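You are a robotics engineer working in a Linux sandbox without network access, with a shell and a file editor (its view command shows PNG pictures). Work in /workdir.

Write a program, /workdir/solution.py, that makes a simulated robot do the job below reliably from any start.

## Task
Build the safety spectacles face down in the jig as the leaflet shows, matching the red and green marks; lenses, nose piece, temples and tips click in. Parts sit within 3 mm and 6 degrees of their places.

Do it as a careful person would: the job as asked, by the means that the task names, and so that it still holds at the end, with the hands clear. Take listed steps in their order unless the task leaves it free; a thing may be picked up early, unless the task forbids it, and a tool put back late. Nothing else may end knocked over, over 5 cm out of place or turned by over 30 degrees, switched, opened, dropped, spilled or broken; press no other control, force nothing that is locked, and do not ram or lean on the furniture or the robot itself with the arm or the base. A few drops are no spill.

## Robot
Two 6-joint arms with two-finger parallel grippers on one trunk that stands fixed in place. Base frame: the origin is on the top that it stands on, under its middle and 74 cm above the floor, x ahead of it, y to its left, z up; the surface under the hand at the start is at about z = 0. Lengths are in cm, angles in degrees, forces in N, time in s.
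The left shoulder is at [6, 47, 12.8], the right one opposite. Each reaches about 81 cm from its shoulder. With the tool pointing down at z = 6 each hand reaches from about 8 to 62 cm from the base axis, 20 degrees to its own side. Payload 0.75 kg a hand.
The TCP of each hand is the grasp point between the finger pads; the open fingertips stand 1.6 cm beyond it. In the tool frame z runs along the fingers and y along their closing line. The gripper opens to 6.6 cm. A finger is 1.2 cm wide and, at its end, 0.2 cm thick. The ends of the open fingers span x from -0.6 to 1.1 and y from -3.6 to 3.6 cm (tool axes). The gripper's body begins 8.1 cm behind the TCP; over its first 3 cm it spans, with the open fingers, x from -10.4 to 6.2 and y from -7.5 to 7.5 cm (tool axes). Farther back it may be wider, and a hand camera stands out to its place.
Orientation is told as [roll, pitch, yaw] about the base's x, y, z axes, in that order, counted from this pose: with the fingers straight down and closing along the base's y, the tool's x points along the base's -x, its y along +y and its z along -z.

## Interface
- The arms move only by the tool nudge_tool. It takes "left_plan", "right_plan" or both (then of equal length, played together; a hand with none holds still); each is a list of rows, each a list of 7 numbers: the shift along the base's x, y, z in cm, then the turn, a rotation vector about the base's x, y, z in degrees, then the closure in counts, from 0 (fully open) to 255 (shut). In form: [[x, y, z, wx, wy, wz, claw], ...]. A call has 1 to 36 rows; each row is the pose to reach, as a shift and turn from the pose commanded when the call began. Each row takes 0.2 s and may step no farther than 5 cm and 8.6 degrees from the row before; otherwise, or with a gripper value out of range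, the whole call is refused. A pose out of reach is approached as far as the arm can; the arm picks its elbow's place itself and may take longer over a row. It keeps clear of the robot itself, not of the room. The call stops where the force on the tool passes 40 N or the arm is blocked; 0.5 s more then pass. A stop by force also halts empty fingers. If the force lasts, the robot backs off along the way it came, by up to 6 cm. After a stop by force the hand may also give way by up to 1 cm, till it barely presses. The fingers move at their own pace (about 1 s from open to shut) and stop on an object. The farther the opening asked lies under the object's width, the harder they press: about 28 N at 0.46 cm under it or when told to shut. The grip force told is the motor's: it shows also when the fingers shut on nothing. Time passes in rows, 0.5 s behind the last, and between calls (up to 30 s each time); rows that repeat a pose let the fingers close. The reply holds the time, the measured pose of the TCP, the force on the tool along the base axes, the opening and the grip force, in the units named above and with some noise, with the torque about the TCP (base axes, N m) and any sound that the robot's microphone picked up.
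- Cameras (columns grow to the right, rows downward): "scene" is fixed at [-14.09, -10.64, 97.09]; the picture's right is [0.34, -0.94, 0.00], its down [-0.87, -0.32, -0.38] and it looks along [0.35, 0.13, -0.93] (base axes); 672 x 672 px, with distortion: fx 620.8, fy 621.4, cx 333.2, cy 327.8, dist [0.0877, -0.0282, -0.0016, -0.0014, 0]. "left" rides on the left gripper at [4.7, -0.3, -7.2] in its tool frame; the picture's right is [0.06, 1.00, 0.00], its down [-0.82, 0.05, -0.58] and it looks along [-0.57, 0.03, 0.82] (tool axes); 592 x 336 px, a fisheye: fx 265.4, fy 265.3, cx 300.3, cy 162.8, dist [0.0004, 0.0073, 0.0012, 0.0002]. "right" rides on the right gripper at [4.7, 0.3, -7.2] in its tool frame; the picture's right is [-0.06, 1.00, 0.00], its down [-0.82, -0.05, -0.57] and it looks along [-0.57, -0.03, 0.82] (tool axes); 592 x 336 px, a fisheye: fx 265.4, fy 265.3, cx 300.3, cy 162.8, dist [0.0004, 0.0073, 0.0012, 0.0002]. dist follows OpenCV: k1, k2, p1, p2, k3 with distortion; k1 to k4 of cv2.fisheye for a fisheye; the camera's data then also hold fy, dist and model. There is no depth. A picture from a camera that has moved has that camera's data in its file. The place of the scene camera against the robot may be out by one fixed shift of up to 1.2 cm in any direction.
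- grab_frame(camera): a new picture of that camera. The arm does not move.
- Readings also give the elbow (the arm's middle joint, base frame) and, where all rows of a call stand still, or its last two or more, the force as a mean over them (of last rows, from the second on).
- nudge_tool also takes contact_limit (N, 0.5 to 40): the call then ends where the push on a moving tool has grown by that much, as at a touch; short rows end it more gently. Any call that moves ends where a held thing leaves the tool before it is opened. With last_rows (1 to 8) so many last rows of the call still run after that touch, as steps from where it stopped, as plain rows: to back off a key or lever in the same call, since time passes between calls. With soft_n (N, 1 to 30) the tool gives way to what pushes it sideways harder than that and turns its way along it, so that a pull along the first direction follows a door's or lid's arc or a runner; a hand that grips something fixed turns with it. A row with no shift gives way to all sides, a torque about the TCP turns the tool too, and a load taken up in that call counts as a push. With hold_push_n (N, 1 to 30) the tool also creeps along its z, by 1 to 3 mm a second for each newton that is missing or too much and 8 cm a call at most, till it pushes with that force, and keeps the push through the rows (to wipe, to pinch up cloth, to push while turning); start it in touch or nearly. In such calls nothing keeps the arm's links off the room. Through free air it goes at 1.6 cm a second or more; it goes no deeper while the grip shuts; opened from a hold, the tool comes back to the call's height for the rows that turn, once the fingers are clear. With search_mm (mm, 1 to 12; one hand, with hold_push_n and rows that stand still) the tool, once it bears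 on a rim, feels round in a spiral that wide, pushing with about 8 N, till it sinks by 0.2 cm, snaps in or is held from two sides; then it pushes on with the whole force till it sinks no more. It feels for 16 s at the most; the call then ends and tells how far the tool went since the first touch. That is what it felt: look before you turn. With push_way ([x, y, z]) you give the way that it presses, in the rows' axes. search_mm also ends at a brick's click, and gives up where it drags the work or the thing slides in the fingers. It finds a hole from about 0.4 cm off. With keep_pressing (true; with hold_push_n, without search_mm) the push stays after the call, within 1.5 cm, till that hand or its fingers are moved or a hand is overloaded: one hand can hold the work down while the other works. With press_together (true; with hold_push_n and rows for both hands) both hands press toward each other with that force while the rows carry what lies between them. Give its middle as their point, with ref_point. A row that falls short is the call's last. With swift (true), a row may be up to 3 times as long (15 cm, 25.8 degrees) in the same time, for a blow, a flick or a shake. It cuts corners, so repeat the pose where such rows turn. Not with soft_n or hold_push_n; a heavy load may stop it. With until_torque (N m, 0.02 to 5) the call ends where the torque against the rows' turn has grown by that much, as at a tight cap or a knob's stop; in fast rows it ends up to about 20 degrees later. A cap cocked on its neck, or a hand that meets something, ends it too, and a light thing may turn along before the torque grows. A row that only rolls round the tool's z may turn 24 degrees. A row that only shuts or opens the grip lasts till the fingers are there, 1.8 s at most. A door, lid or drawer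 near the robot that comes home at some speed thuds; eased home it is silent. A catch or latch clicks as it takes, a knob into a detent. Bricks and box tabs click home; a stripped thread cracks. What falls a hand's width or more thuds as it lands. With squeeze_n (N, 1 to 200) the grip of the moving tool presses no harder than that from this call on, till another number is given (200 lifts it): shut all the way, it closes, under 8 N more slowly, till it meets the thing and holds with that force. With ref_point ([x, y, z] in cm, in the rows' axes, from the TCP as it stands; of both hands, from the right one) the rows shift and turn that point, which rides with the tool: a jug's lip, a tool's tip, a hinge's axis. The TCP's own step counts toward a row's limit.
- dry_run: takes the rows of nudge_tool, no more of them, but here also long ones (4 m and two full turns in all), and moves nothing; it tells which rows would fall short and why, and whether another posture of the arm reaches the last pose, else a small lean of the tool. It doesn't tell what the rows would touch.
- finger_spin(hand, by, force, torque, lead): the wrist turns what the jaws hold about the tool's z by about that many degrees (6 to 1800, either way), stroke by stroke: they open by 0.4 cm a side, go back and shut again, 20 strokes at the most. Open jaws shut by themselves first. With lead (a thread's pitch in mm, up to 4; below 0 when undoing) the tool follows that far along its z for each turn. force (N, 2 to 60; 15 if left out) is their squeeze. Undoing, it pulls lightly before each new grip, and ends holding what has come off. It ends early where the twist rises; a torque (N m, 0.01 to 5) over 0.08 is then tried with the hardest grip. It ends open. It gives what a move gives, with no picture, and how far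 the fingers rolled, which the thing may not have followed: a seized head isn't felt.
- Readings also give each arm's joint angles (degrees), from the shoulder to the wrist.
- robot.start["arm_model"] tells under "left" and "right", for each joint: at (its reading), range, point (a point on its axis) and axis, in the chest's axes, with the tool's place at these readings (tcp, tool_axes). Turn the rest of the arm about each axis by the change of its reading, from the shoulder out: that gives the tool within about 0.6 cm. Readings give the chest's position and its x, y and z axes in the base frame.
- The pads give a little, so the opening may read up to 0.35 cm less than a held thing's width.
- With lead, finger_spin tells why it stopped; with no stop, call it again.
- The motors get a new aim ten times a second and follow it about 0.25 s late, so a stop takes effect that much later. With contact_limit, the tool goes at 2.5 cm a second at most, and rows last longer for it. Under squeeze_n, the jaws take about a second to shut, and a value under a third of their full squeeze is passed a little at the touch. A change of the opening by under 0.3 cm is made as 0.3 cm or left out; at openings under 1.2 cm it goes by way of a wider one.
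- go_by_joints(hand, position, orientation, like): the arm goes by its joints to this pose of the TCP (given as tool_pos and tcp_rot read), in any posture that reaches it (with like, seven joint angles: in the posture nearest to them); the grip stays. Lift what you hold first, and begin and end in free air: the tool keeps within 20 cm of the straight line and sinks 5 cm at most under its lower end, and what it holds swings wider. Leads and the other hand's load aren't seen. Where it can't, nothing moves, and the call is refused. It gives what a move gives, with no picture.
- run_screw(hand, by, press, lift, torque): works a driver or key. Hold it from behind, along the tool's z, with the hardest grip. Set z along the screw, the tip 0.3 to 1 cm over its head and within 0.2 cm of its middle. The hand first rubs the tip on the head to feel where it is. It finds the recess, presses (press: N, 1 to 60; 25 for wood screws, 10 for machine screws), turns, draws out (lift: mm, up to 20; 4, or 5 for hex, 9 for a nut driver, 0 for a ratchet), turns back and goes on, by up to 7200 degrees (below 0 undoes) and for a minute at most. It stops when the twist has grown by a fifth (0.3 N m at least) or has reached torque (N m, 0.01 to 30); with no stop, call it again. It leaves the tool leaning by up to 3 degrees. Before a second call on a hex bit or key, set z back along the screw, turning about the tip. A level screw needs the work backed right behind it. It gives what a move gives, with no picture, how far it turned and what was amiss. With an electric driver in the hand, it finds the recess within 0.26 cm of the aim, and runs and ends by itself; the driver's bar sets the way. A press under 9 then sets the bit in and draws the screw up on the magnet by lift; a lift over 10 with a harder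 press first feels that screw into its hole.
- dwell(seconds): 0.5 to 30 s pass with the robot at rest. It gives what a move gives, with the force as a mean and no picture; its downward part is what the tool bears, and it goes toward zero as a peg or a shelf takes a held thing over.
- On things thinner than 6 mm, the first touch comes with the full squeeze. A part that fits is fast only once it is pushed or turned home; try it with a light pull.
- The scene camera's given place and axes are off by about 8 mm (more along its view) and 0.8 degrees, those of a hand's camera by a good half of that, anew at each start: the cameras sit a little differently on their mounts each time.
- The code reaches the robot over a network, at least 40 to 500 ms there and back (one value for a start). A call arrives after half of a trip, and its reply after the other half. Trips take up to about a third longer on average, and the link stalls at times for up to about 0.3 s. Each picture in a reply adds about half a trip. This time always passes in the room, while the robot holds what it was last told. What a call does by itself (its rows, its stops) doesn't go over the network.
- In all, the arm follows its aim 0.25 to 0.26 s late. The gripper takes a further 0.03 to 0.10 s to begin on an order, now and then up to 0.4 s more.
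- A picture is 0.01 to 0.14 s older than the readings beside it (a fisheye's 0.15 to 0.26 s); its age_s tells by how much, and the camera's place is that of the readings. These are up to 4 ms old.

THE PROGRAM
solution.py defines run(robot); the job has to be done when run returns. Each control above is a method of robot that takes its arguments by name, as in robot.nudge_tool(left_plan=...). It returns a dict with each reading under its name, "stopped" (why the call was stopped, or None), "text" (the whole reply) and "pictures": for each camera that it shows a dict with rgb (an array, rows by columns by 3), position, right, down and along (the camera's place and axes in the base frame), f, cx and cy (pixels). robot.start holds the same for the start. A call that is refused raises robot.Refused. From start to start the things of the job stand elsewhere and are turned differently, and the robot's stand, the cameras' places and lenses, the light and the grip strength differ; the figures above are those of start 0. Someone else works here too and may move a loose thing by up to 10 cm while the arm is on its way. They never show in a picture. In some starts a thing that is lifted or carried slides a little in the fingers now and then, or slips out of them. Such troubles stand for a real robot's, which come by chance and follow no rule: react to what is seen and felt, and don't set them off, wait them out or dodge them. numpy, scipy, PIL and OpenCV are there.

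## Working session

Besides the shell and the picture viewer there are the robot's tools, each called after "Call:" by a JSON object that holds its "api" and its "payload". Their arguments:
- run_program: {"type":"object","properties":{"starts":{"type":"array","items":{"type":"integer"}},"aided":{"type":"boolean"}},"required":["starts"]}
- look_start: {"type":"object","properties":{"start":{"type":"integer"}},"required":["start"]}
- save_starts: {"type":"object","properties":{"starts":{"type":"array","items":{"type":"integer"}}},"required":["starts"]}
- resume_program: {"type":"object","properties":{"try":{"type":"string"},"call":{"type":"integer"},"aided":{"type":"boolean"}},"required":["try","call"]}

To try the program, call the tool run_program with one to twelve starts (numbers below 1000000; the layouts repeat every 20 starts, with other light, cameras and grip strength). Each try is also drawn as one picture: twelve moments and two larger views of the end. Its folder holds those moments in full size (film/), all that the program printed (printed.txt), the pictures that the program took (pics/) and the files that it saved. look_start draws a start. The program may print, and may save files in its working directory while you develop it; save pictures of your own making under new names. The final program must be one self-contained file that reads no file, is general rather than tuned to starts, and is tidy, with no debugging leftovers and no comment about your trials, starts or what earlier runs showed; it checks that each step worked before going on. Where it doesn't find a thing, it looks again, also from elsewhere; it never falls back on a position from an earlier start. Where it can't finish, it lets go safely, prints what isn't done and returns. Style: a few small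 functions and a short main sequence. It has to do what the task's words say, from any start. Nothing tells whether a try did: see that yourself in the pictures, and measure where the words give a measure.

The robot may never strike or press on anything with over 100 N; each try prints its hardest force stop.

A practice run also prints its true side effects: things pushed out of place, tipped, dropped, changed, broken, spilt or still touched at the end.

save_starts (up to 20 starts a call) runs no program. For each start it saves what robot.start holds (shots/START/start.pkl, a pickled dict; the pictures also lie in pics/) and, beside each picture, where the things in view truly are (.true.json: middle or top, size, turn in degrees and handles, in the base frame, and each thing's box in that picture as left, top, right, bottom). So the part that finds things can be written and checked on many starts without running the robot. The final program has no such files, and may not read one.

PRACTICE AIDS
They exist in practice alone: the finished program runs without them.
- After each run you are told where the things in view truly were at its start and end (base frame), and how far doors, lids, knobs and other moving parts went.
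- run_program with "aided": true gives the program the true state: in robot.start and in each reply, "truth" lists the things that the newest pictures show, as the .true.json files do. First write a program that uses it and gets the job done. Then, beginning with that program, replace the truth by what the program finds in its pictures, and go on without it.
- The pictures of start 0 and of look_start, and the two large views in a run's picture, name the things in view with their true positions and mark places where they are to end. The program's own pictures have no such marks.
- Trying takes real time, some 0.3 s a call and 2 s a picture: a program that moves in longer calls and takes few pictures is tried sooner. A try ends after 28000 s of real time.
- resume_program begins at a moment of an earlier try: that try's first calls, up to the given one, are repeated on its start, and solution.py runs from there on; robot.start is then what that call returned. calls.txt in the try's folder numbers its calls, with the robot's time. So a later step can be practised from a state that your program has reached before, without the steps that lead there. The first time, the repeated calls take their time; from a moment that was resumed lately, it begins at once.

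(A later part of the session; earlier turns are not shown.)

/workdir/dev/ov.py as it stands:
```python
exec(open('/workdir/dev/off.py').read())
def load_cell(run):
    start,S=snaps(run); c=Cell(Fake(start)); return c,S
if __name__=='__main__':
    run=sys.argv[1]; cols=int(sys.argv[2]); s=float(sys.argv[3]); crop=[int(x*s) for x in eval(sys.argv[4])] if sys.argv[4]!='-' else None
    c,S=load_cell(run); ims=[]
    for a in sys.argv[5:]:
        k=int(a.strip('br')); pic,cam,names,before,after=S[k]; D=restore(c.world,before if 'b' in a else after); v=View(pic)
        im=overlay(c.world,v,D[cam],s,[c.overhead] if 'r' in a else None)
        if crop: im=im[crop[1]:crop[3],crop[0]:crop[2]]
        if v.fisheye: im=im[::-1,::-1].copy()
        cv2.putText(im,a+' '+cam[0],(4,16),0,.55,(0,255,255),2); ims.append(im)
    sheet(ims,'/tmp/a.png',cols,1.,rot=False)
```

```bash
cd /workdir; cat src/1_math.py src/3_view.py; cat dev/dbg.py; cat dev/sum.sh dev/seg.sh dev/ed.py dev/mk.sh dev/x4.py
```

```text
"""Builds the safety spectacles in the jig.

Solid models of the bench, the parts and the fingers are laid on the edges in the hand cameras' pictures.
One Kalman filter holds their poses together with the arms' joint offsets and the cameras' mounts, and the
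hands are steered by it. Lengths are in cm; poses are 4x4 matrices in the base frame unless said otherwise.
"""
from collections import namedtuple
from itertools import islice, product

import cv2
import numpy as np
from scipy.linalg import expm
from scipy.ndimage import binary_dilation, binary_erosion, binary_opening
from scipy.spatial import ConvexHull
from scipy.spatial.distance import cdist
from scipy.spatial.transform import Rotation
from scipy.stats.qmc import Halton


class Trouble(Exception):
    """A step did not work."""


def expect(holds, otherwise):
    if not holds:
        raise Trouble(otherwise)


# ---------------------------------------------------------------- poses

def pose(place=(0, 0, 0), turn=(0, 0, 0)):
    """A pose from a place and roll, pitch and yaw in degrees."""
    T = np.eye(4)
    T[:3, :3] = Rotation.from_euler('xyz', turn, degrees=True).as_matrix()
    T[:3, 3] = place
    return T


def pose_from_axes(place, axes):
    T = pose(place)
    T[:3, :3] = Rotation.from_matrix(np.transpose(axes)).as_matrix()
    return T


inv = np.linalg.inv
DOWN = pose(turn=(0, 180, 0))  # the tool's axes with the fingers straight down


def raised(T, height):
    return pose((0, 0, height)) @ T


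def apply(T, points):
    return np.asarray(points, float) @ T[:3, :3].T + T[:3, 3]


def screw(twist):
    """The motion along a twist (shift, turn in radians)."""
    x, y, z, a, b, c = twist
    return expm(np.array([[0, -c, b, x], [c, 0, -a, y], [-b, a, 0, z], [0, 0, 0, 0]]))


def adjoint(T):
    R = T[:3, :3]
    return np.block([[R, np.cross(T[:3, 3], R.T).T], [np.zeros((3, 3)), R]])


def gap(goal, T):
    """The shift and the rotation vector in degrees that take T to the goal."""
    return np.r_[goal[:3, 3] - T[:3, 3], Rotation.from_matrix(goal[:3, :3] @ T[:3, :3].T).as_rotvec(degrees=True)]


def lean(direction):
    """Degrees from straight up."""
    return np.degrees(np.arctan2(norm(direction[:2]), direction[2]))


def norm(v):
    return np.linalg.norm(v, axis=-1)


# ---------------------------------------------------------------- pictures

class View:
    """One picture with its lens model; T is the camera's pose as the robot tells it."""

    def __init__(self, picture):
        self.f = np.array([picture['f'], picture.get('fy', picture['f'])], float)
        self.centre = np.array([picture['cx'], picture['cy']], float)
        self.dist = np.array(picture.get('dist', np.zeros(5)), float)
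        self.fisheye = picture.get('model') == 'fisheye'
        self.T = pose_from_axes(picture['position'], [picture['right'], picture['down'], picture['along']])
        self.rgb = cv2.GaussianBlur(np.asarray(picture['rgb'], np.float32), (0, 0), .6)
        self.size = np.array(self.rgb.shape[1::-1])

    def stretch(self, r):
        """How far out in the picture a ray lies, against how far out it would without distortion."""
        k = self.dist
        return np.polyval([*k[3::-1], 1] if self.fisheye else [k[4], k[1], k[0], 1], np.minimum(r, 1.5) ** 2)

    def project(self, points):
        """The pixels of points in the camera's frame."""
        r, z = norm(points[..., :2]) + 1e-12, points[..., 2]
        out = np.arctan2(r, z) if self.fisheye else r / np.maximum(z, 1e-3)
        return points[..., :2] * (out * self.stretch(out) / r)[..., None] * self.f + self.centre

    def rays(self, pixels):
        flat = (pixels - self.centre) / self.f
        seen = out = norm(flat) + 1e-12
        for _ in range(6):
            out = seen / self.stretch(out)
        angle = out if self.fisheye else np.arctan(out)
        return np.c_[flat * (np.sin(angle) / seen)[:, None], np.cos(angle)]

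    def shows(self, pixels):
        inside = ((pixels > 4) & (pixels < self.size - 5)).all(-1)
        return inside & (norm(pixels - self.centre) < 285) if self.fisheye else inside

    def cast(self, scene, eye, pixels):
        """Depth and looks of what the scene, a list of (shape, pose), shows at these pixels."""
        rays = self.rays(pixels) @ eye[:3, :3].T
        depth, label = np.full(len(rays), np.inf), np.zeros(len(rays), int)
        for shape, T in scene:
            own_depth, own_label = shape.cast(apply(inv(T), eye[:3, 3]), rays @ T[:3, :3], T[2, :3])
            label = np.where(own_depth < depth, own_label, label)
            depth = np.minimum(depth, own_depth)
        return depth, label

    def edges(self, shape, T, scene, eye):
        """The samples on the shape's edges that should show: point, normal in the picture, change of looks, weight."""
        facing = np.einsum('nsk,nk->ns', shape.normals, apply(inv(T), eye[:3, 3]) - shape.points) > 0
        up = shape.normals @ T[2, :3] > .6
        i = np.nonzero((facing[:, 0] != facing[:, 1]) | (facing.all(1) & (up[:, 0] != up[:, 1])))[0]
        to_camera = inv(eye) @ T
        i = i[self.shows(self.project(apply(to_camera, shape.points[i])))]
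        points, spans = apply(to_camera, shape.points[i]), shape.spans[i] @ to_camera[:3, :3].T
        pixels = self.project(points)
        along = self.project(points + spans / 2) - self.project(points - spans / 2)
        length = norm(along) + 1e-12
        across = along[:, ::-1] * [-1, 1] / length[:, None]
        probes = np.vstack([pixels + s * across for s in (-.05, .05, -1.6, 1.6)])
        depth, label = (a.reshape(4, -1) for a in self.cast(scene, eye, probes))
        change = LOOKS[label[1]] - LOOKS[label[0]]
        own = label // 2 == shape.edge_materials[i]
        good = own[:2].any(0) & (depth[:2].min(0) > norm(points) - .12) & (norm(change) > .24)
        good &= (norm(LOOKS[label[:2]] - LOOKS[label[2:]]) < .2).all(0)
        good &= (own | (label // 2 != MATERIALS.index('finger')) | (depth > norm(points) + .6)).all(0)
        good &= (shape.edge_materials[i] != MATERIALS.index('clear')) | (depth.max(0) < 70)  # the room's looks are unknown
        good &= ~((shape.points[i, 2] == -.01) & (shape.spans[i, 2] == 0))  # a foot's edge lies in its own shadow
        return shape.points[i][good], across[good], change[good], np.minimum(length[good] / 5, 1)

    def locate(self, pixels, across, change, reach):
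        """How far along each normal the picture shows that change of looks, and how clearly (0 to 1)."""
        offsets = np.arange(-2 * round(reach) - 2, 2 * round(reach) + 3) / 2
        profile = 0
        for aside in (-.8, 0, .8):
            at = (pixels + aside * across[:, ::-1] * [1, -1])[:, None] + offsets[:, None] * across[:, None]
            profile = profile + cv2.remap(self.rgb, at.astype(np.float32), None, cv2.INTER_LINEAR,
                                          borderMode=cv2.BORDER_REPLICATE) / 3
        looks, offsets, n = features(profile), offsets[1:-1], np.arange(len(pixels))
        match = np.einsum('nsk,nk->ns', looks[:, 2:] - looks[:, :-2], change) / (change ** 2).sum(1)[:, None]
        peak = (match[:, 1:-1] >= match[:, :-2]) & (match[:, 1:-1] > match[:, 2:])
        score = peak * np.minimum(match[:, 1:-1], .3) * np.exp(-.5 * (offsets[1:-1] / (reach + .5)) ** 2)
        k = score.argmax(1) + 1
        clear = (score.max(1) > 0) * (match[n, k] > .07) * np.minimum(match[n, k] / .2, 1)
        slope = profile[:, 2:] - profile[:, :-2]
        steepness = np.einsum('nsk,nk->ns', slope, slope[n, k])
        near = np.clip(k[:, None] + np.arange(-2, 3), 1, len(offsets) - 2)
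        k = near[n, steepness[n[:, None], near].argmax(1)]
        before, middle, after = (steepness[n, k + d] for d in (-1, 0, 1))
        return offsets[k] + np.clip((before - after) / np.minimum(before - 2 * middle + after, -1e-9) / 4, -.5, .5), clear

    def contrast(self, pixels, across, change, blur):
        """For each set of pixels, how well the blurred picture shows the changes of looks there (1: fully)."""
        looks = cv2.GaussianBlur(features(self.rgb), (0, 0), blur)
        ahead, behind = (cv2.remap(looks, (pixels + s * blur * across).astype(np.float32), None, cv2.INTER_NEAREST)
                         for s in (1, -1))
        match = np.einsum('tnk,nk->tn', ahead - behind, change) / (change ** 2).sum(1) / .68
        return (match.clip(-.3, 1) * self.shows(pixels)).mean(1)


import pickle as _pk, time as _tm, traceback as _tb
np.set_printoptions(precision=2, suppress=True, linewidth=200)
SNAPS = []; CALLS = []; VERBOSE = True; LOG = []; MARKS = {}; TRUTH = {}; CELL = [None]; NOW = [0, 0.]; STATE = None; ONLY = None
SEEN = []; HIST = []
def true_of(p):
    key = p.name.split()[-1]; est = apply(p.T, (p.model.wire.min(0) + p.model.wire.max(0)) / 2)
    c = [t for t in SEEN if key in t['name'] and (key not in ('lens', 'temple') or t['name'].startswith(p.colour))]
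    if not c: return None
    t = min(c, key=lambda t: norm(np.array(t['centre']) - est)); return est - t['centre'], t
def terr(p):
    a = true_of(p)
    if a is None: return '(unseen)'
    b = true_of(p.home) if isinstance(p.home, Part) else None
    return '(err %s tilt %s yaw %s z %s)' % (a[0] - (b[0] if b else 0), a[1].get('tilt'), a[1]['yaw'], a[1]['centre'][2])
def log(*a): LOG.append('%4d %5.0f ' % tuple(NOW) + ' '.join(map(str, a)))
def short(n): return ''.join(x[:3] for x in n.split() if x not in ('side', 'ear'))
def world_state(w): return dict(cov=w.cov.copy(), bodies={b.name: (None if b.T is None else b.T.copy(), getattr(b, 'base', None) and b.base.name, getattr(b, 'angles', None), getattr(b, 'width', None), b.match, b.shape is not None) for b in w.bodies})
def rel(a, b):
    T = inv(a.T if hasattr(a, 'T') and not isinstance(a, np.ndarray) else a) @ (b if isinstance(b, np.ndarray) else b.T)
    return np.r_[T[:3, 3], Rotation.from_matrix(T[:3, :3]).as_euler('xyz', degrees=True)]
_vinit = View.__init__
def vinit(s, p): _vinit(s, p); s.pic = p
View.__init__ = vinit
def snapping(f):
    def g(w, view, camera, bodies, *a):
        if getattr(w, 'inner', 0): return f(w, view, camera, bodies, *a)
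        before = world_state(w); t = _tm.process_time(); w.inner = 1
        try: f(w, view, camera, bodies, *a)
        finally: w.inner = 0
        pic = dict(view.pic); pic['rgb'] = cv2.imencode('.jpg', np.asarray(pic['rgb'], np.uint8), [1, 97, cv2.IMWRITE_JPEG_SAMPLING_FACTOR, cv2.IMWRITE_JPEG_SAMPLING_FACTOR_444])[1]
        SNAPS.append((pic, camera.name, [b.name for b in bodies], before, world_state(w)))
        watch = [d[0] for d in (a[0] if a else [])]
        moved = ''.join(' |%s moved %s' % (short(b.name), rel(inv(before['bodies'][camera.name][0]) @ before['bodies'][b.name][0], inv(camera.T) @ b.T)) for b in dict.fromkeys(watch))
        log('   look', len(SNAPS) - 1, camera.name[:1], '%.1fs' % (_tm.process_time() - t), ' '.join('%s:%.2f' % (short(b.name), b.match) for b in bodies if b.match is not None and (b.match < .6 or b.name in ('bench', 'frame') or b in watch or len(bodies) < 3)), moved)
    return g
World.fit = snapping(World.fit); World.observe = snapping(World.observe)
class Counted:
    def __init__(s, robot, start=None): s.robot, s.Refused = robot, robot.Refused; s.start = start or robot.start
    def __getattr__(s, k):
        def call(**kw):
            r = getattr(s.robot, k)(**kw); NOW[0] += 1; NOW[1] = r.get('time_s', NOW[1])
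            CALLS.append((NOW[0], k, kw, {a: b for a, b in r.items() if a not in ('pictures', 'text', 'truth')}, {n: [p[x] for x in ('position', 'right', 'down', 'along')] for n, p in (r.get('pictures') or {}).items()}))
            for t in r.get('truth') or []: TRUTH[t['name']] = t
            if r.get('truth'): SEEN[:] = r['truth']; HIST.append((NOW[0], r['truth']))
            if r.get('heard') or r.get('stopped'): log('   !!', r.get('heard'), r.get('stopped'))
            if 'search_mm' in kw: log('   search', [l for l in r['text'].split('\n') if not l.startswith(('left', 'right', 'chest', 'time', 'truth'))][:3])
            return r
        return call
def mark(c, name):
    extra = {b.name: {k: v for k, v in vars(b).items() if isinstance(v, (np.ndarray, int, float, str, bool, np.floating, np.integer, np.bool_)) and k != 'slot'} for b in c.world.bodies}
    MARKS[name] = (NOW[0], world_state(c.world), extra); log('MARK', name)
def restore(w, st):
    D = {b.name: b for b in w.bodies}; w.cov = st['cov'].copy()
    for n, (T, base, ang, width, match, known) in st['bodies'].items():
        b = D[n]; b.T = None if T is None else T.copy(); b.base = D.get(base); b.match = match
        if hasattr(b, 'model'): b.shape = b.model if known else None
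        if n == 'leaflet': b.shape = (b.shape or leaflet_shape()) if known else None; b.tracked = False
        if ang is not None: b.angles = ang
        if width is not None: b.width = width
    return D
def state_of(a):
    out = []
    for x in a:
        if isinstance(x, Part): out += [short(x.name), rel(x.seat(), x), terr(x)]
        elif isinstance(x, Hand): out += [x.side[0], 'w%.2f' % x.width] + ([rel(x.load()[0].seat(), x.load()[0])] if x.load() and not any(isinstance(y, Part) for y in a) else [])
    return out
def gtext(r): return '%s %s w%.2f open %.1f %s' % (r.hand.side, 'direct' if r.slide else 'STAGE', r.pinch.width, r.opening, rel(np.eye(4), r.T @ pose(PAD) @ DOWN).round(1))
def traced(f, entry=False):
    def g(*a, **k):
        t = _tm.process_time()
        try: r = f(*a, **k)
        except Trouble as e: log(' ', f.__name__, 'TROUBLE', e); raise
        show = (r.hand.side, 'direct' if r.slide else 'STAGE', 'w', r.pinch.width, 'open %.1f' % r.opening, rel(np.eye(4), r.T @ pose(PAD) @ DOWN), '%.1fs' % (_tm.process_time() - t)) if isinstance(r, Grip) else [(rel(np.eye(4), x[0]), '%.2f' % x[1]) for x in r[:1]] if f.__name__ == 'recognise' else (r,) if isinstance(r, (bool, np.bool_)) else ()
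        log(' ', f.__name__, *show, *state_of(a), *([np.array(a[-1])] if f.__name__ in ('examine',) else []), *(['inhand', rel(a[1].T @ a[1].grip.T, a[1].grip.hand), 'grip', gtext(a[1].grip)] if f.__name__ == 'take' else []))
        return r
    return g
for _n in 'take hover lay thread plug press set_down recognise leave recover'.split():
    if _n in globals(): globals()[_n] = traced(globals()[_n])
Cell.examine = traced(Cell.examine)
_face = Cell.face
def face(c, hand, target, *a):
    r = _face(c, hand, target, *a); s = hand.camera.T[:3, 3] - target
    log('  face', hand.side[0], r, 'far %.0f az %.0f el %.0f' % (norm(s), np.degrees(np.arctan2(s[1], s[0])), 90 - lean(s))); return r
Cell.face = face
TRACE = []
_sink = Hand.sink
def sink(s, body, goal, *a, **k):
    n = NOW[0]; _sink(s, body, goal, *a, **k); TRACE.append((n, NOW[0], goal, body.T.copy(), a, k))
    log('    sink', NOW[0] - n, 'off', body.T[:3, 3] - goal[:3, 3], 'F', s.force.round(0), 'lead', s.lead)
Hand.sink = sink
_go = Hand.go
def go(s, goal, within=.4, *a, **k):
    n = NOW[0]; r = _go(s, goal, within, *a, **k)
    if np.min(within) < .15 or not r: log('   go', r, NOW[0] - n, rel(goal @ pose(PAD), s.T @ pose(PAD)), s.force.round(0))
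    return r
Hand.go = go
DROP = {}; FAILS = {}; GIVE_UP = [99]
_play = Hand.play
def play(s, rows, **k):
    load = s.load(); name = load and short(load[0].name)
    if name and name in DROP and load[0].grip.slide and s.claw == 255 and np.any(rows):
        plan = DROP[name]
        if plan < 1 and len(rows) > 8 or plan >= 1 and (load[0].near_seat(1, load[0].kind.mouth + plan, 20)):
            del DROP[name]
            if plan < 1: _play(s, rows[:int(len(rows) * plan) + 1], **k)
            log('DROP', name, load[0].T[:3, 3] - CELL[0].bench.T[:3, 3])
            s.claw = int(np.clip(255 * (1 - (s.width + 1.2) / FULL_WIDTH), 0, 255)); _play(s, [np.zeros(6)] * 6); raise Trouble('dropped on purpose')
    return _play(s, rows, **k)
Hand.play = play
_done = Part.done
Part.done = lambda p: _done(p) or any(FAILS.get(q, 0) >= GIVE_UP[0] for q in (p, *p.supports()))
_mount = mount
def mount(c, part):
    CELL[0] = c; name = short(part.name)
    if ONLY and name not in ONLY: raise SystemExit
    mark(c, name + str(sum(k.startswith(name) for k in MARKS)))
    try: _mount(c, part)
    except Trouble as e: log('TROUBLE', part.name, e); FAILS[part] = FAILS.get(part, 0) + 1 + 2 * ('nowhere' in str(e)); raise
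    finally: log('END', short(part.name), _done(part), rel(part.seat(), part), terr(part), 'frame', rel(c.frame.seat(), c.frame), terr(c.frame))
_recover = recover
def recover(c, part):
    _recover(c, part)
    if FAILS.get(part, 0) >= GIVE_UP[0] and part.base in c.hands: set_down(c, part)
_settle = Cell.settle
def settle(c):
    if not STATE: return _settle(c)
    n, st, extra = RESUME[1]; D = restore(c.world, st); NOW[0] = n
    for name, b in D.items(): vars(b).update(extra[name])
Cell.settle = settle
_run = run
def run(robot):
    global RESUME
    if STATE:
        import base64, zlib
        RESUME = _pk.loads(zlib.decompress(base64.b64decode(STATE)))
    robot = Counted(robot, STATE and RESUME[0])
    if 'plan_drops' in globals(): plan_drops(robot.start)
    try: _run(robot)
    except SystemExit: pass
    except Exception: log(_tb.format_exc()); raise
    finally:
        if CELL[0]:
            for p in CELL[0].parts: log('FINAL', short(p.name), _done(p), rel(p.seat(), p))
        open('log.txt', 'w').write('\n'.join(LOG) + '\n')
        _pk.dump((dict(robot.start), SNAPS), open('snaps.pkl', 'wb')); _pk.dump(CALLS, open('calls.pkl', 'wb')); _pk.dump(MARKS, open('marks.pkl', 'wb')); _pk.dump(TRACE, open('trace.pkl', 'wb')); _pk.dump(HIST, open('truth.pkl', 'wb'))
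for d in $(ls -d /workdir/runs/$1_* | sort -t t -k3 -n); do echo "$(basename $d): $(awk '$3=="hover"{h++} $3=="search"{s++} $3=="press"{p++} $3=="DROP"{d="D"} /left the tool/&&$3=="!!"{d="S"} $3=="END"{printf "%s%s%s%s%s%s@%s ", $4, ($5=="True"?"+":"-"), (h>1?h:""), (s?"s"s:""), (p>1?"p"p:""), d, $2; h=s=p=0; d=""}' $d/log.txt)"; done
# seg.sh RUN FROM TO : log between two marks, without plain far looks
awk -v a="$2" -v b="$3" '$3=="MARK"&&$4==a{p=1} $3=="MARK"&&$4==b{p=0} p' /workdir/runs/$1/log.txt | grep -v -E "${4:-far 2[789]|far 3}" | cut -c1-${5:-200}
S,V,W,F,A,C,K=('/workdir/src/'+n for n in ('2_shapes.py','3_view.py','4_world.py','5_find.py','6_arm.py','7_cell.py','8_skills.py'))
def sub(f,a,b):
    s=open(f).read(); assert s.count(a)==1,(f,a,s.count(a)); open(f,'w').write(s.replace(a,b))
def between(f,a,b,new):
    s=open(f).read(); i=s.index(a); j=s.index(b,i); open(f,'w').write(s[:i]+new+s[j:])
cd /workdir; cat src/*.py dev/dbg.py "$@" > solution.py; python -c "import ast;ast.parse(open('solution.py').read())"

def plan_drops(start):
    r = np.random.default_rng(int(abs(start['left_tool_pos'][0] * 1e4 + start['right_tool_pos'][1] * 777)))
    if r.uniform() < .75: DROP[str(r.choice(['redlen', 'grelen']))] = r.uniform(.05, .99)
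    GIVE_UP[0] = 5; log('PLAN', DROP)
```

```bash
cd /workdir; cat src/5_find.py; ls; ls runs 2>/dev/null | tail -20
```

```text
# ---------------------------------------------------------------- loose parts

RANGES = {  # of the features, once a picture is balanced on the table's mat
    'blue': ((0, -1, .22), (6, .1, 2)), 'amber': ((4.3, .05, -3), (6, 1, -.45)), 'orange': ((4.2, .2, -2), (6, 1, -.3)),
    'grey': ((0, -.26, -.25), (5.15, .12, .22)), 'clear': ((4.9, -.42, -.12), (5.75, .05, .18)),
    'red': ((4.3, .3, -.4), (6, 2, .4)), 'green': ((4.4, -2, -1), (6, -.2, .1))}
ALIKE = {'blue': ['blue'], 'amber': ['amber', 'orange'], 'orange': ['amber', 'orange', 'red'],
         'grey': ['grey', 'finger', 'post', 'pin', 'hole'], 'clear': ['clear', 'metal', 'post', 'pin']}
OTHER = {'red': 'green', 'green': 'red'}


def balanced(view, label):
    """The picture's features, with the mat brought to its usual looks, and where it shows just what the labels say."""
    looks, plain = features(view.rgb), np.zeros(label.shape, bool)
    for region in (label == k for k in np.nonzero(np.bincount(label.ravel()) > 1500)[0]):
        off = looks[region] - np.median(looks[region], 0)
        tint = norm(off[:, 1:])
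        plain[region] = (tint < np.clip(2.2 * np.median(tint), .02, .15)) & (abs(off[:, 0]) < .45)
    mat = looks[(label == 0) & (looks[..., 1] < -.3)]
    return looks + LOOKS[0] - (np.median(mat, 0) if len(mat) else LOOKS[0]), plain


class Sighting:
    """What a picture says about a lost part: for it where its colour shows unaccounted for, against it where all is plain."""

    def __init__(self, world, view, camera, part):
        self.view, self.camera, self.eye, material = view, camera, camera.T, part.kind.material
        self.memory = world.remember()
        pixels = np.indices(view.size // 2).T * 2 + .5
        depth, label = (a.reshape(pixels.shape[:2]).repeat(2, 0).repeat(2, 1)
                        for a in view.cast(world.scene(), camera.T, pixels.reshape(-1, 2)))
        alike = np.isin(label // 2, [MATERIALS.index(m) for m in ALIKE[material] + ['print']]) | (depth > 150)
        if material in ('grey', 'clear'):  # so are shaded sides, and borders where colours mix
            alike |= (label % 2 == 1) | (label != np.roll(label, (1, 1), (0, 1)))
        alike = binary_dilation(alike, iterations=2)
        looks, plain = balanced(view, label)
        shown = {name: cv2.inRange(looks, *limits) > 0 for name, limits in RANGES.items()}
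        own = binary_opening(shown[material] & ~alike & ~plain, np.ones((2, 2)))
        marked, foreign = (shown[part.colour], shown[OTHER[part.colour]]) if part.kind in (LENS, TEMPLE) else (False, False)
        inside, self.patches = np.zeros_like(own), []
        count, blobs = cv2.connectedComponents(np.uint8(binary_dilation(own, iterations=9 if part.kind in (LENS, TEMPLE) else 2)))
        for blob in (own & (blobs == k) for k in range(1, count)):
            pixels, far = np.argwhere(blob)[:, ::-1], np.median(depth[blob]) - .7
            hull = cv2.fillConvexPoly(np.uint8(blob), cv2.convexHull(pixels), 1) > 0
            inside |= hull & (part.kind in (LENS, TEMPLE))
            place, size = apply(self.eye, far * view.rays(pixels.mean(0)[None])[0]), len(pixels) * (far / view.f[0]) ** 2 / part.kind.area
            mistaken = (hull & foreign & ~plain).sum() > 4 * (hull & marked).sum() + len(pixels) / 100
            if .1 < size < 4 and (abs(place - (26, 0, 0)) < (32, 56, 6)).all() and not mistaken:
                self.patches.append((place, abs(np.log(size))))
        evidence = np.select([own, alike & shown[material], plain, binary_erosion(inside, iterations=3) & foreign,
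                              binary_dilation(inside)], [1, 0, -1, -25, .7], -.4)
        self.maps = np.dstack([evidence, (inside & marked) - .2, depth.clip(0, 200)]).astype(np.float32)

    def dot(self, part):
        """If the part is a lens that faces the camera: whether its dot shows."""
        T = inv(self.eye) @ part.T
        if part.kind is LENS and T[:3, 2] @ T[:3, 3] < -.55 * norm(T[:3, 3]):
            x, y = np.int32(self.view.project(apply(T, part.model.centres[1])))
            return (self.maps[y - 8:y + 9, x - 8:x + 9, 1] > 0).sum() > 8

    def places(self, near, within):
        """Where patches of the part's colour lie, those of a likely size and near that place first."""
        ranked = sorted(self.patches, key=lambda patch: patch[1] + 3 * norm(patch[0] - near) / within)
        return [place for place, _ in ranked if norm(place - near) < within]


class Window:
    """A sighting redrawn as a coarse pinhole picture about a place, for trying outlines on."""

    def __init__(self, sighting, part, place):
        eye, cell = sighting.eye, (part.kind.area / 250) ** .5
        self.line = place - eye[:3, 3]
        self.side, self.f = int((4 * part.radius + 4) / cell), norm(self.line) / cell
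        self.from_base = inv(pose_from_axes(eye[:3, 3], Rotation.align_vectors([(0, 0, 1)], [self.line])[0].as_matrix()))
        rays = np.dstack([(np.indices((self.side,) * 2).T + .5 - self.side / 2) / self.f, np.ones((self.side,) * 2)])
        pixels = sighting.view.project(rays @ (self.from_base @ eye)[:3, :3])
        blurred = cv2.GaussianBlur(sighting.maps, (0, 0), .3 * sighting.view.f[0] / self.f)
        maps = cv2.remap(blurred, np.float32(pixels), None, cv2.INTER_LINEAR) * sighting.view.shows(pixels)[..., None]
        self.evidence, self.marked, self.depth = maps.reshape(-1, 3).T
        self.depth /= norm(rays).ravel()

    def cells(self, poses, points):
        """For each pose the cells that the points fall in; negative for points behind or in a known thing."""
        x, y, z = np.float32(self.from_base[:3] @ poses).swapaxes(0, 1) @ np.float32([*points.T, np.ones(len(points))])
        column, row = (np.int32(a * np.float32(self.f) / z + self.side / 2).clip(1, self.side - 1) for a in (x, y))
        cells = row * self.side + column
        return np.where(self.depth[cells] > z - .2, cells, -cells)

    def support(self, poses, points, evidence):
        """For each pose: the evidence in the cells that the points cover, and how many those are."""
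        cells = np.sort(self.cells(poses, points))
        fresh = np.diff(cells, prepend=0) != 0
        return (np.where(cells > 0, evidence[cells], np.float32(-.2)) * fresh).sum(1), fresh.sum(1)


def recognise(part, sightings, place, random):
    """The poses near that place in which the part's outline is best borne out, each with how well.

    Many poses are drawn where the pictures agree on the part's colour, and the best are improved by ever smaller steps.
    A step holds a turn, a shift, and a small shift of its own for each picture.
    """
    points, materials = part.model.fill()
    middle, marks = points.mean(0), np.isin(materials, [MATERIALS.index(m) for m in SIDES])
    points, windows = points - middle, [Window(sighting, part, place) for sighting in sightings]

    def rate(turns, shifts):
        poses, total, area = np.tile(np.eye(4), (len(turns), 1, 1)), 0, 0
        poses[:, :3, :3] = turns.as_matrix()
        for window, own in zip(windows, shifts[:, 1:].swapaxes(0, 1)):
            poses[:, :3, 3] = shifts[:, 0] + own
            support, count = window.support(poses, points, window.evidence)
            facing = (poses[:, :3, 2] @ window.line < 0) | (part.kind is not LENS)
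            total += support + 4 * facing * window.support(poses, points[marks], window.marked)[0] - count * norm(own) ** 2
            area += count
        return total + area * (.03 * poses[:, 2, 2] - .03 * (shifts[:, 0, 2] - place[2])), total / area

    seeds = place * (1, 1, 0) + random.uniform((-1, -1, 0), (1, 1, 1.4), (400000, 3)) * (part.radius + 3)
    likely = sum(np.where(cells > 0, w.evidence[cells], -.5) for w in windows for cells in w.cells(np.eye(4)[None], seeds))
    turns, shifts = Rotation.random(6000, random), np.zeros((6000, len(windows) + 1, 3))
    shifts[:, 0] = random.choice(seeds[np.argsort(-likely.clip(None, .6 * len(windows)))[:300]], (6000, 2)).mean(1)
    shifts[:, 0] -= turns.apply(random.choice(points, 6000)) * random.uniform(0, .6, (6000, 1))
    best = np.argsort(-rate(turns, shifts)[0])[:120]
    scale = np.array([(points.var(0).sum() - points.var(0) + .3) ** -.5, .4 + .3 * points.std(0), *[(.15,) * 3] * len(windows)])
    for size in .35 * .87 ** np.arange(15):
        turns, shifts, each = turns[best], shifts[best], np.repeat(np.arange(len(best)), 16)
        steps = random.normal(0, size * scale, (len(each), *scale.shape))
        steps[:, 1] = turns[each].apply(steps[:, 1])
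        scores = rate(turns[each] * Rotation.from_rotvec(steps[:, 0]), shifts[each] + steps[:, 1:])[0]
        steps = steps[np.argsort(-scores.reshape(-1, 16))[:, :4] + np.arange(0, len(each), 16)[:, None]].mean(1)
        turns, shifts = turns * Rotation.from_rotvec(steps[:, 0]), shifts + steps[:, 1:]
        scores, shares = rate(turns, shifts)
        best = np.argsort(-scores)
        twins = np.tril(abs(turns[best].as_quat() @ turns[best].as_quat().T) > .99, -1).sum(1)
        best = best[twins <= 10 * size][:int(.85 * len(best)) + 1]
    return [(pose_from_axes(shifts[k, 0], turns[k].as_matrix().T) @ pose(-middle), shares[k])
            for k in best[:5] if shares[k] > .1 and scores[k] > .75 * scores.max()]
dev
pics
runs
shots
solution.py
src
start0
033_start57
033_start58
034_start43
034_start46
034_start52
034_start56
034_start57
034_start58
035_start60
035_start61
035_start62
035_start63
035_start64
035_start69
035_start70
035_start71
035_start73
035_start74
035_start75
035_start79
```

```bash
cd /workdir; grep -n '!!' runs/035_start75/log.txt | grep -v -E 'snap|click' | cut -c1-220; grep -n '!!' runs/035_start64/log.txt | grep -v -E 'snap|click'| cut -c1-220; sh dev/sum.sh 035; cat dev/db.py
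```

```text
295: 703  1022    !! None stopped in row 2 (right hand): the force on the tool passed its limit at 61 N (the readings are from after the stop); the commanded pose is now the measured one
372: 794  1184    !! None stopped in row 1 (right hand): the force on the tool passed its limit at 92 N (the readings are from after the stop); the commanded pose is now the measured one
404: 819  1237    !! None stopped in row 4 (right hand): the held thing left the tool; the commanded pose is now the measured one
413: 830  1248    !! thud stopped in row 4 (right hand): the held thing left the tool; the commanded pose is now the measured one
112: 194   284    !! None stopped in row 1 (left hand): the force on the tool passed its limit at 52 N (the readings are from after the stop); the commanded pose is now the measured one
035_start60: fra+@133 redlen+@302 grelen+@476 nospie+@658 gretem+@782 redtem+@907 greshi+@1064 redshi+@1215 redtip+@1377 gretip+@1511 
035_start61: fra+@115 redlen+@271 grelen+@416 nospie+2@590 fra+@661 gretem+@758 redtem+@878 greshi+@1032 redshi+@1139 redtip+@1245 gretip+@1355 
035_start62: fra+@146 redlen+@342 grelen+@534 nospie+@697 gretem+@806 redtem+@924 greshi+@1096 redshi+@1241 redtip+@1389 gretip+@1502 
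035_start63: fra+@138 redlen+@308 grelen+@486 nospie-@562 nospie-@640 nospie-@716 nospie-@794 nospie+@1000 gretem+@1135 redtem+2@1332 greshi+@1477 redshi+@1630 redtip+@1758 gretip+@1887 
035_start64: fra+@109 redlen+@245 grelen+@368 nospie-@466 nospie+2@609 gretem+@700 redtem+@811 greshi+@919 redshi+@1024 redtip+@1147 gretip+@1242 
035_start69: fra+@125 redlen+@292 grelen+@438 nospie+@553 gretem+5@762 redtem+@863 greshi+@992 redshi+@1094 redtip+@1222 gretip+2@1340 
035_start70: fra+@120 redlen+@268 grelen-S@322 grelen-@372 grelen-@392 grelen-@412 grelen-@429 grelen-@447 grelen+@567 nospie+@717 gretem+@826 redtem+@958 greshi+@1140 redshi+@1276 redtip+@1412 gretip+@1526 
035_start71: fra+@113 redlen+@251 grelen+@375 nospie+@541 gretem+@639 redtem+@744 greshi+2@902 redshi+@990 redtip+@1118 gretip+@1215 
035_start73: fra+@124 redlen+@294 grelen+@441 nospie+@620 gretem+@739 redtem+@856 greshi+@988 redshi+@1090 redtip+@1230 gretip+@1347 
035_start74: fra+@117 redlen+@276 grelen+@420 nospie+@538 gretem+@634 redtem+@724 greshi+@837 redshi+@951 redtip+2@1102 gretip+@1211 
035_start75: fra+@110 redlen+@250 grelen+@388 nospie+@512 gretem+@607 redtem+2@774 greshi+@899 redshi-@972 redshi-@1027 redshi-@1060 redshi-@1137 redshi-@1186 redshi-S@1237 redshi-S@1248 redshi-@1263 
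035_start79: fra+@137 redlen+@321 grelen+@499 nospie+@648 gretem+@767 redtem+@873 greshi+@1031 redshi+2@1239 redtip+@1391 gretip+@1528 
# db.py runs... : replays looks with big moves; what did each doubt do?
exec(open('/workdir/dev/ov.py').read().split("if __name__")[0])
import re
for run in sys.argv[1:]:
    c,S=load_cell(run); w=c.world; w.inner=1; H=pickle.load(open(f'/workdir/runs/{run}/truth.pkl','rb'))
    for l in open(f'/workdir/runs/{run}/log.txt'):
        x=l.split()
        if len(x)<4 or x[2]!='look' or '|' not in l: continue
        mv={m[0]:np.array(m[1].split(),float) for m in re.findall(r'\|(\w+) moved \[([^\]]*)\]',l)}
        if not any(norm(v[:3])>.22 or norm(v[3:])>3 for k,v in mv.items()): continue
        k=int(x[3]); pic,cam,names,before,after=S[k]; D=restore(w,before); view=View(pic); bodies=[D[n] for n in names]
        SEEN[:]=[t for n,t in H if n<=int(x[0])][-1]
        parts={short(p.name):p for p in c.parts}
        doubts=[(b,((.25*j,.03,.25*j),(1,7*j,1),b.base.T@pose(PAD))) for b in bodies if isinstance(b.base,Hand) for j in (1,3)]
        doubts+=[(parts[n],(.25,2.5)) for n in mv if not isinstance(parts[n].base,Hand)]
        def info(b):
            g=w.sight(view,D[cam],b); n=g[4].sum() if g else 0; t=true_of(b)
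            tilt=lean(b.T[:3,2]); ref=true_of(c.frame) if b is not c.frame and b.near_seat(3,20,40) else None
            return b.match or 0,n,'' if t is None else 'e%s t%.0f/%s'%((t[0]-(ref[0] if ref else 0)).round(2),tilt,t[1].get('tilt'))
        b0=w.remember(); w.fit(view,D[cam],bodies)
        for b,lo in doubts:
            if b.match is not None and b.match<.72:
                first=w.remember(); i0=info(b); w.recall(b0); w.loosen(b,*lo); loosened=w.remember(); w.fit(view,D[cam],bodies); i1=info(b)
                if (b.match or 0)>max(.65,i0[0]+.15):
                    b0=loosened; print(run[-2:],k,cam[0],short(b.name),'hand' if isinstance(b.base,Hand) else 'free','m %.2f>%.2f n %.0f>%.0f gain %.2f'%(i0[0],i1[0],i0[1],i1[1],(i1[0]*i1[1]-i0[0]*i0[1])/max(i0[1],1)),i0[2],'>',i1[2],flush=True)
                else: w.recall(first)
```

```bash
cd /workdir; cat src/2_shapes.py
```

```text
# ---------------------------------------------------------------- solid models

COLOURS = {  # what faces up, what faces sideways
    'table': ((75, 150, 128), (75, 150, 128)), 'white': ((222, 220, 215), (130, 130, 120)),
    'metal': ((215, 215, 228), (120, 125, 130)), 'pin': ((150, 150, 150), (130, 130, 128)),
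    'red': ((215, 70, 70),) * 2, 'green': ((70, 165, 90),) * 2, 'blue': ((60, 85, 165), (45, 70, 150)),
    'amber': ((205, 135, 10),) * 2, 'orange': ((200, 95, 20), (185, 85, 15)), 'grey': ((95, 98, 102),) * 2,
    'clear': ((140, 152, 152),) * 2, 'hole': ((35, 38, 50),) * 2, 'post': ((100, 100, 100),) * 2,
    'finger': ((25, 25, 25),) * 2, 'print': ((222, 220, 215), (130, 130, 120))}
MATERIALS = list(COLOURS)
SIDES = {'red': 1, 'green': -1}


def features(rgb):
    """Brightness and two hues, all little touched by exposure."""
    g = np.log(np.asarray(rgb, np.float32) + 25)
    return np.stack([g @ np.float32([.3, .55, .15]), g[..., 0] - g[..., 1], g[..., 2] - g[..., 1]], -1)


LOOKS = features([c for pair in COLOURS.values() for c in pair])


class Shape:
    """Convex solids, each (material, corners, spacing of the samples on its edges; 0 if it only hides things)."""

    def __init__(self, solids, berth=0):
        self.berth = berth  # how much wider the hands take it to be
        hulls = [ConvexHull(corners) for _, corners, _ in solids]
        faces = [h.equations[np.unique(h.equations.round(5), axis=0, return_index=True)[1]] for h in hulls]
        self.planes = np.tile([0., 0, 0, -1], (len(solids), max(map(len, faces)), 1))
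        for planes, own in zip(self.planes, faces):
            planes[:len(own)] = own
        self.materials = np.array([MATERIALS.index(s[0]) for s in solids])
        self.centres = np.array([(h.min_bound + h.max_bound) / 2 for h in hulls])
        self.radii = np.array([norm(h.points - c).max() for h, c in zip(hulls, self.centres)])
        wire = np.array([row[:3] for hull, radius in zip(hulls, self.radii) for row in self.samples(hull, .3 + radius / 15)])
        self.wire = np.vstack([wire[np.unique((wire / .3).round(), axis=0, return_index=True)[1]]] + [h.points for h in hulls])
        rows = np.reshape([[*row, material] for hull, solid, material in zip(hulls, solids, self.materials)
                           if solid[2] for row in self.samples(hull, solid[2])], (-1, 13))
        self.points, self.spans, self.normals = rows[:, :3], rows[:, 3:6], rows[:, 6:12].reshape(-1, 2, 3)
        self.edge_materials = rows[:, 12].astype(int)

    @staticmethod
    def samples(hull, spacing):
        """Points along the edges, each with its piece of edge and the normals of the faces that meet there."""
        normals = hull.equations[:, :3]
        for i, triangle in enumerate(hull.simplices):
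            for k, j in enumerate(hull.neighbors[i]):
                if j > i and normals[i] @ normals[j] < .9999:
                    a, b = hull.points[np.delete(triangle, k)]
                    n = max(1, round(norm(b - a) / spacing))
                    for m in range(n):
                        yield [*(a + (b - a) * (m + .5) / n), *((b - a) / n), *normals[i], *normals[j]]

    def fill(self):
        """Points spread evenly through the shape, and their materials."""
        points = self.wire.min(0) + np.ptp(self.wire, axis=0) * Halton(3, scramble=False).random(12000)
        materials = np.full(len(points), -1)
        for planes, material in zip(self.planes, self.materials):
            materials[(points @ planes[:, :3].T + planes[:, 3]).max(1) < 0] = material
        return points[materials >= 0][:700], materials[materials >= 0][:700]

    def cast(self, eye, rays, up):
        """For rays in the shape's frame: the distance to the first hit and the index of its looks."""
        centres = self.centres - eye
        along = rays @ centres.T
        ray, solid = np.nonzero(((centres ** 2).sum(1) - along ** 2 < self.radii ** 2) & (along > -self.radii))
        normals = self.planes[solid, :, :3]
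        slope = np.einsum('pfk,pk->pf', normals, rays[ray]) + 1e-15
        t = -(self.planes[..., :3] @ eye + self.planes[..., 3])[solid] / slope
        entries = np.where(slope < 0, t, -np.inf)
        face, entry = entries.argmax(1), entries.max(1)
        hit = np.nonzero((entry > 0) & (entry < np.where(slope > 0, t, np.inf).min(1)))[0]
        hit = hit[np.argsort(-entry[hit])]
        depth, label = np.full(len(rays), np.inf), np.zeros(len(rays), int)
        depth[ray[hit]] = entry[hit]
        label[ray[hit]] = 2 * self.materials[solid[hit]] + (normals[hit, face[hit]] @ up < .6)
        return depth, label


class Bulk:
    """Shapes at their poses, taken together to tell how near other things come."""

    def __init__(self, solids):
        most = max(shape.planes.shape[1] for shape, _ in solids)
        self.planes = np.vstack([np.pad(shape.planes, ((0, 0), (0, most - shape.planes.shape[1]), (0, 0)), 'edge') @ inv(T)
                                 - (0, 0, 0, shape.berth) for shape, T in solids])
        self.centres = np.vstack([apply(T, shape.centres) for shape, T in solids])
        self.radii = np.concatenate([shape.radii + shape.berth for shape, _ in solids])
        self.wire = np.vstack([apply(T, shape.wire) for shape, T in solids])

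    def distance(self, points, far):
        point, solid = np.nonzero(cdist(points, self.centres) < self.radii + far)
        return np.einsum('pfk,pk->pf', self.planes[solid], np.c_[points, np.ones(len(points))][point]).max(1).min(initial=far)

    def room(self, other, T, far=1.):
        """The gap to the other bulk at pose T, up to `far`."""
        return min(self.distance(apply(T, other.wire), far), other.distance(apply(inv(T), self.wire), far))


def box(xs, ys, zs, at=(0, 0)):
    return np.array([(x + at[0], y + at[1], z) for x in xs for y in ys for z in zs], float)


def slab(half_x, half_y, zs, at=(0, 0)):
    return box((-half_x, half_x), (-half_y, half_y), zs, at)


def prism(outline, zs):
    return np.array([(x, y, z) for x, y in outline for z in zs])


def plate(profile, half_y):
    return np.array([(x, y, z) for x, z in profile for y in (-half_y, half_y)])


def outline(radii, at=(0, 0), side=1):
    angles = np.linspace(0, 2 * np.pi, len(radii), endpoint=False)
    return np.c_[radii * np.cos(angles), side * np.sin(angles) * radii] + at


def disc(radius, zs, at):
    return prism(outline(np.full(14, radius), at), zs)


LENS_RADII = np.array([1.95, 2.06, 2.33, 2.62, 2.63, 2.54, 2.62, 2.59, 2.3, 2.02,
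                       1.94, 2., 2.05, 2.05, 2.07, 2.2, 2.56, 2.57, 2.32, 2.06])
RIM_PROFILE = [(-.14, 0), (-.16, .15), (.11, .57), (.35, .555), (.475, .47), (.465, .11), (.32, 0)]
RIM_Y, SOCKET_X, SOCKET_Y, BRIDGE_X = 3.7, 1., 7.21, .95


def bench_shape():
    """The table with the jig, the two trays and the test ball's block, about the middle of the jig's foot."""
    solids = [('table', slab(70, 90, (-9, -.02)), 0), ('metal', slab(4.96, 11, (-.01, .79)), .7),
              ('white', slab(3.77, 9.43, (.79, 3.01)), .5),
              ('white', slab(8.99, 9.5, (-.01, 1.4), (1, 25.02)), .7), ('white', slab(8, 10, (-.01, 1.43), (0, -25.02)), .7),
              ('hole', slab(.3, .3, (1.3, 1.432), (-3, -30.02)), .15), ('print', slab(2.3, 2.3, (0, 2.2), (18, 27)), 0)]
    for colour, side in SIDES.items():
        solids += [(colour, disc(.56, (2.9, 3.02), (-2.59, 8.52 * side)), .3),
                   ('post', disc(1., (1.4, 2.6), (6, 25.02 + 5 * side)), 0),
                   ('white', slab(3, .4, (1.4, 2.39), (-3.5, 25.02 + 3.7 * side)), 0),
                   ('white', slab(.4, .17, (1.4, 2.9), (-2.5, -20.02 + 2.5 * side)), 0),
                   ('white', slab(.25, .14, (1.4, 2.6), (5.03, -30.02 + 2.5 * side)), 0)]
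        for x, y in ((2.69, 5), (-2.67, 5), (1.02, 8.17)):
            pin = np.vstack([disc(.295, (3, 3.49), (x, y * side)), disc(.2, (3.62,), (x, y * side))])
            solids.append(('pin', pin, .2))
    return Shape(solids)


def leaflet_shape():
    """About the middle of its front edge."""
    return Shape([('print', plate([(0, 0), (0, .6), (15.2, 26.5), (15.9, 26.2), (1, 0)], 21), 1)], 1.)


def stand_shape():
    """The robot's mast and the feet of its arms."""
    solids = [disc(5.5, (0, 3), (0, 0)), disc(3.5, (0, 60), (0, 0))]
    for y in (-47, 47):
        solids += [disc(11.5, (0, 2), (6, y)), disc(7, (0, 16), (6, y))]
    return Shape([('finger', solid, 0) for solid in solids])


def frame_shape():
    solids = [('blue', slab(.63, .9, (0, .59), (BRIDGE_X, 0)), .15), ('hole', slab(.3, .3, (.3, .592), (BRIDGE_X, 0)), .1)]
    for colour, side in SIDES.items():
        socket = (SOCKET_X, SOCKET_Y * side)
        solids += [('blue', slab(.78, .595, (0, 1.095), socket), .15), ('hole', slab(.37, .2, (.5, 1.097), socket), .1),
                   (colour, disc(.19, (1.09, 1.105), (1.58, SOCKET_Y * side)), .1),
                   ('blue', slab(.68, .2, (0, .5), (SOCKET_X, 6.5 * side)), 0)]
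        rim = np.array([prism(outline(LENS_RADII + out, (0, RIM_Y * side), side), (z,)) for out, z in RIM_PROFILE])
        solids += [('blue', np.vstack([rim[:, k - 1], rim[:, k]]), .3) for k in range(len(LENS_RADII))]
    return Shape(solids)


def lens_shape(colour):
    side = SIDES[colour]
    return Shape([('amber', prism(outline(LENS_RADII, side=side), (.05, .44)), .3),
                  (colour, disc(.4, (.3, .445), (.2, .66 * side)), .2)])


def nose_shape():
    """About the middle of the block's underside, with the peg below it."""
    prong = plate([(0, -.05), (0, .9), (-1.09, 1.33), (-1.92, .81), (-1.85, -.07)], .18)
    prong = apply(pose((-.54, .57, 0), (0, 0, -19)), prong)
    return Shape([('grey', slab(.57, .76, (0, .9)), .1), ('grey', slab(.26, .26, (-.52, 0)), .1),
                  ('grey', prong, .1), ('grey', prong * [1, -1, 1], .1)])


def temple_shape(colour):
    return Shape([('pin', slab(.3, .15, (0, .8)), .1), ('blue', slab(.425, .195, (.8, 4.43)), .2),
                  (colour, slab(.45, .2, (4.43, 5.63)), .15),
                  ('blue', np.vstack([slab(.43, .195, (5.63,)), slab(.265, .15, (9.6,))]), .2),
                  ('blue', slab(.25, .14, (9.6, 11.2)), .15),
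                  ('finger', slab(.27, .16, (11.08, 11.22)), 0)])  # its end may shine or not


def shield_shape():
    wing = [(-.63, 0), (-.63, 3.62), (-1.58, 3.51), (-2.8, 2.6), (-3.39, 1.19), (-3.39, 0)]
    return Shape([('clear', slab(.63, .39, (0, 2.16)), .15), ('clear', plate(wing, .12), .15)])


def tip_shape():
    neck = [(-.5, 1.68), (.5, 1.68), (.41, 2.6), (-.6, 2.55)]
    bend = [(-.6, 2.55), (.41, 2.6), (-1.57, 5.13), (-2.11, 5.14), (-2.39, 4.78), (-2.35, 4.43)]
    return Shape([('orange', slab(.5, .305, (0, 1.68)), .15), *(('orange', plate(p, .305), .15) for p in (neck, bend))])


def finger_shape(side):
    """In the tool frame, with the gripper shut."""
    end, waist = box((-.18, .83), (-.01, .11), (1.7,)), box((-1.7, 1.68), (.42, 1.92), (-2.5,))
    waist[:, 0] += (waist[:, 0] > 0) * (waist[:, 1] < 1) * .4
    root = box((-3, 3.2), (.5, 3.2), (-4.6, -6.5))
    return Shape([('finger', np.vstack([end, waist]) * [1, side, 1], .25), ('finger', np.vstack([waist, root]) * [1, side, 1], 0)])


def gripper_shape():
    """What lies behind the fingers: the camera, the rail, a second camera and the wrist."""
    return Shape([('finger', solid, 0) for solid in (
        plate([(2, -9), (2, -7.8), (5.2, -6.9), (6.3, -8.1), (5.2, -9.4)], 1.5),
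        box((-2.2, 2.4), (-7.5, 7.5), (-11.1, -8.1)), slab(3.2, 3.3, (-11.1, -6.5)),
        plate([(-3, -10.8), (-10.5, -9.5), (-11.7, -12), (-7, -14.7), (-3, -14)], 2.8), slab(4.2, 4.2, (-24, -11)))])
```

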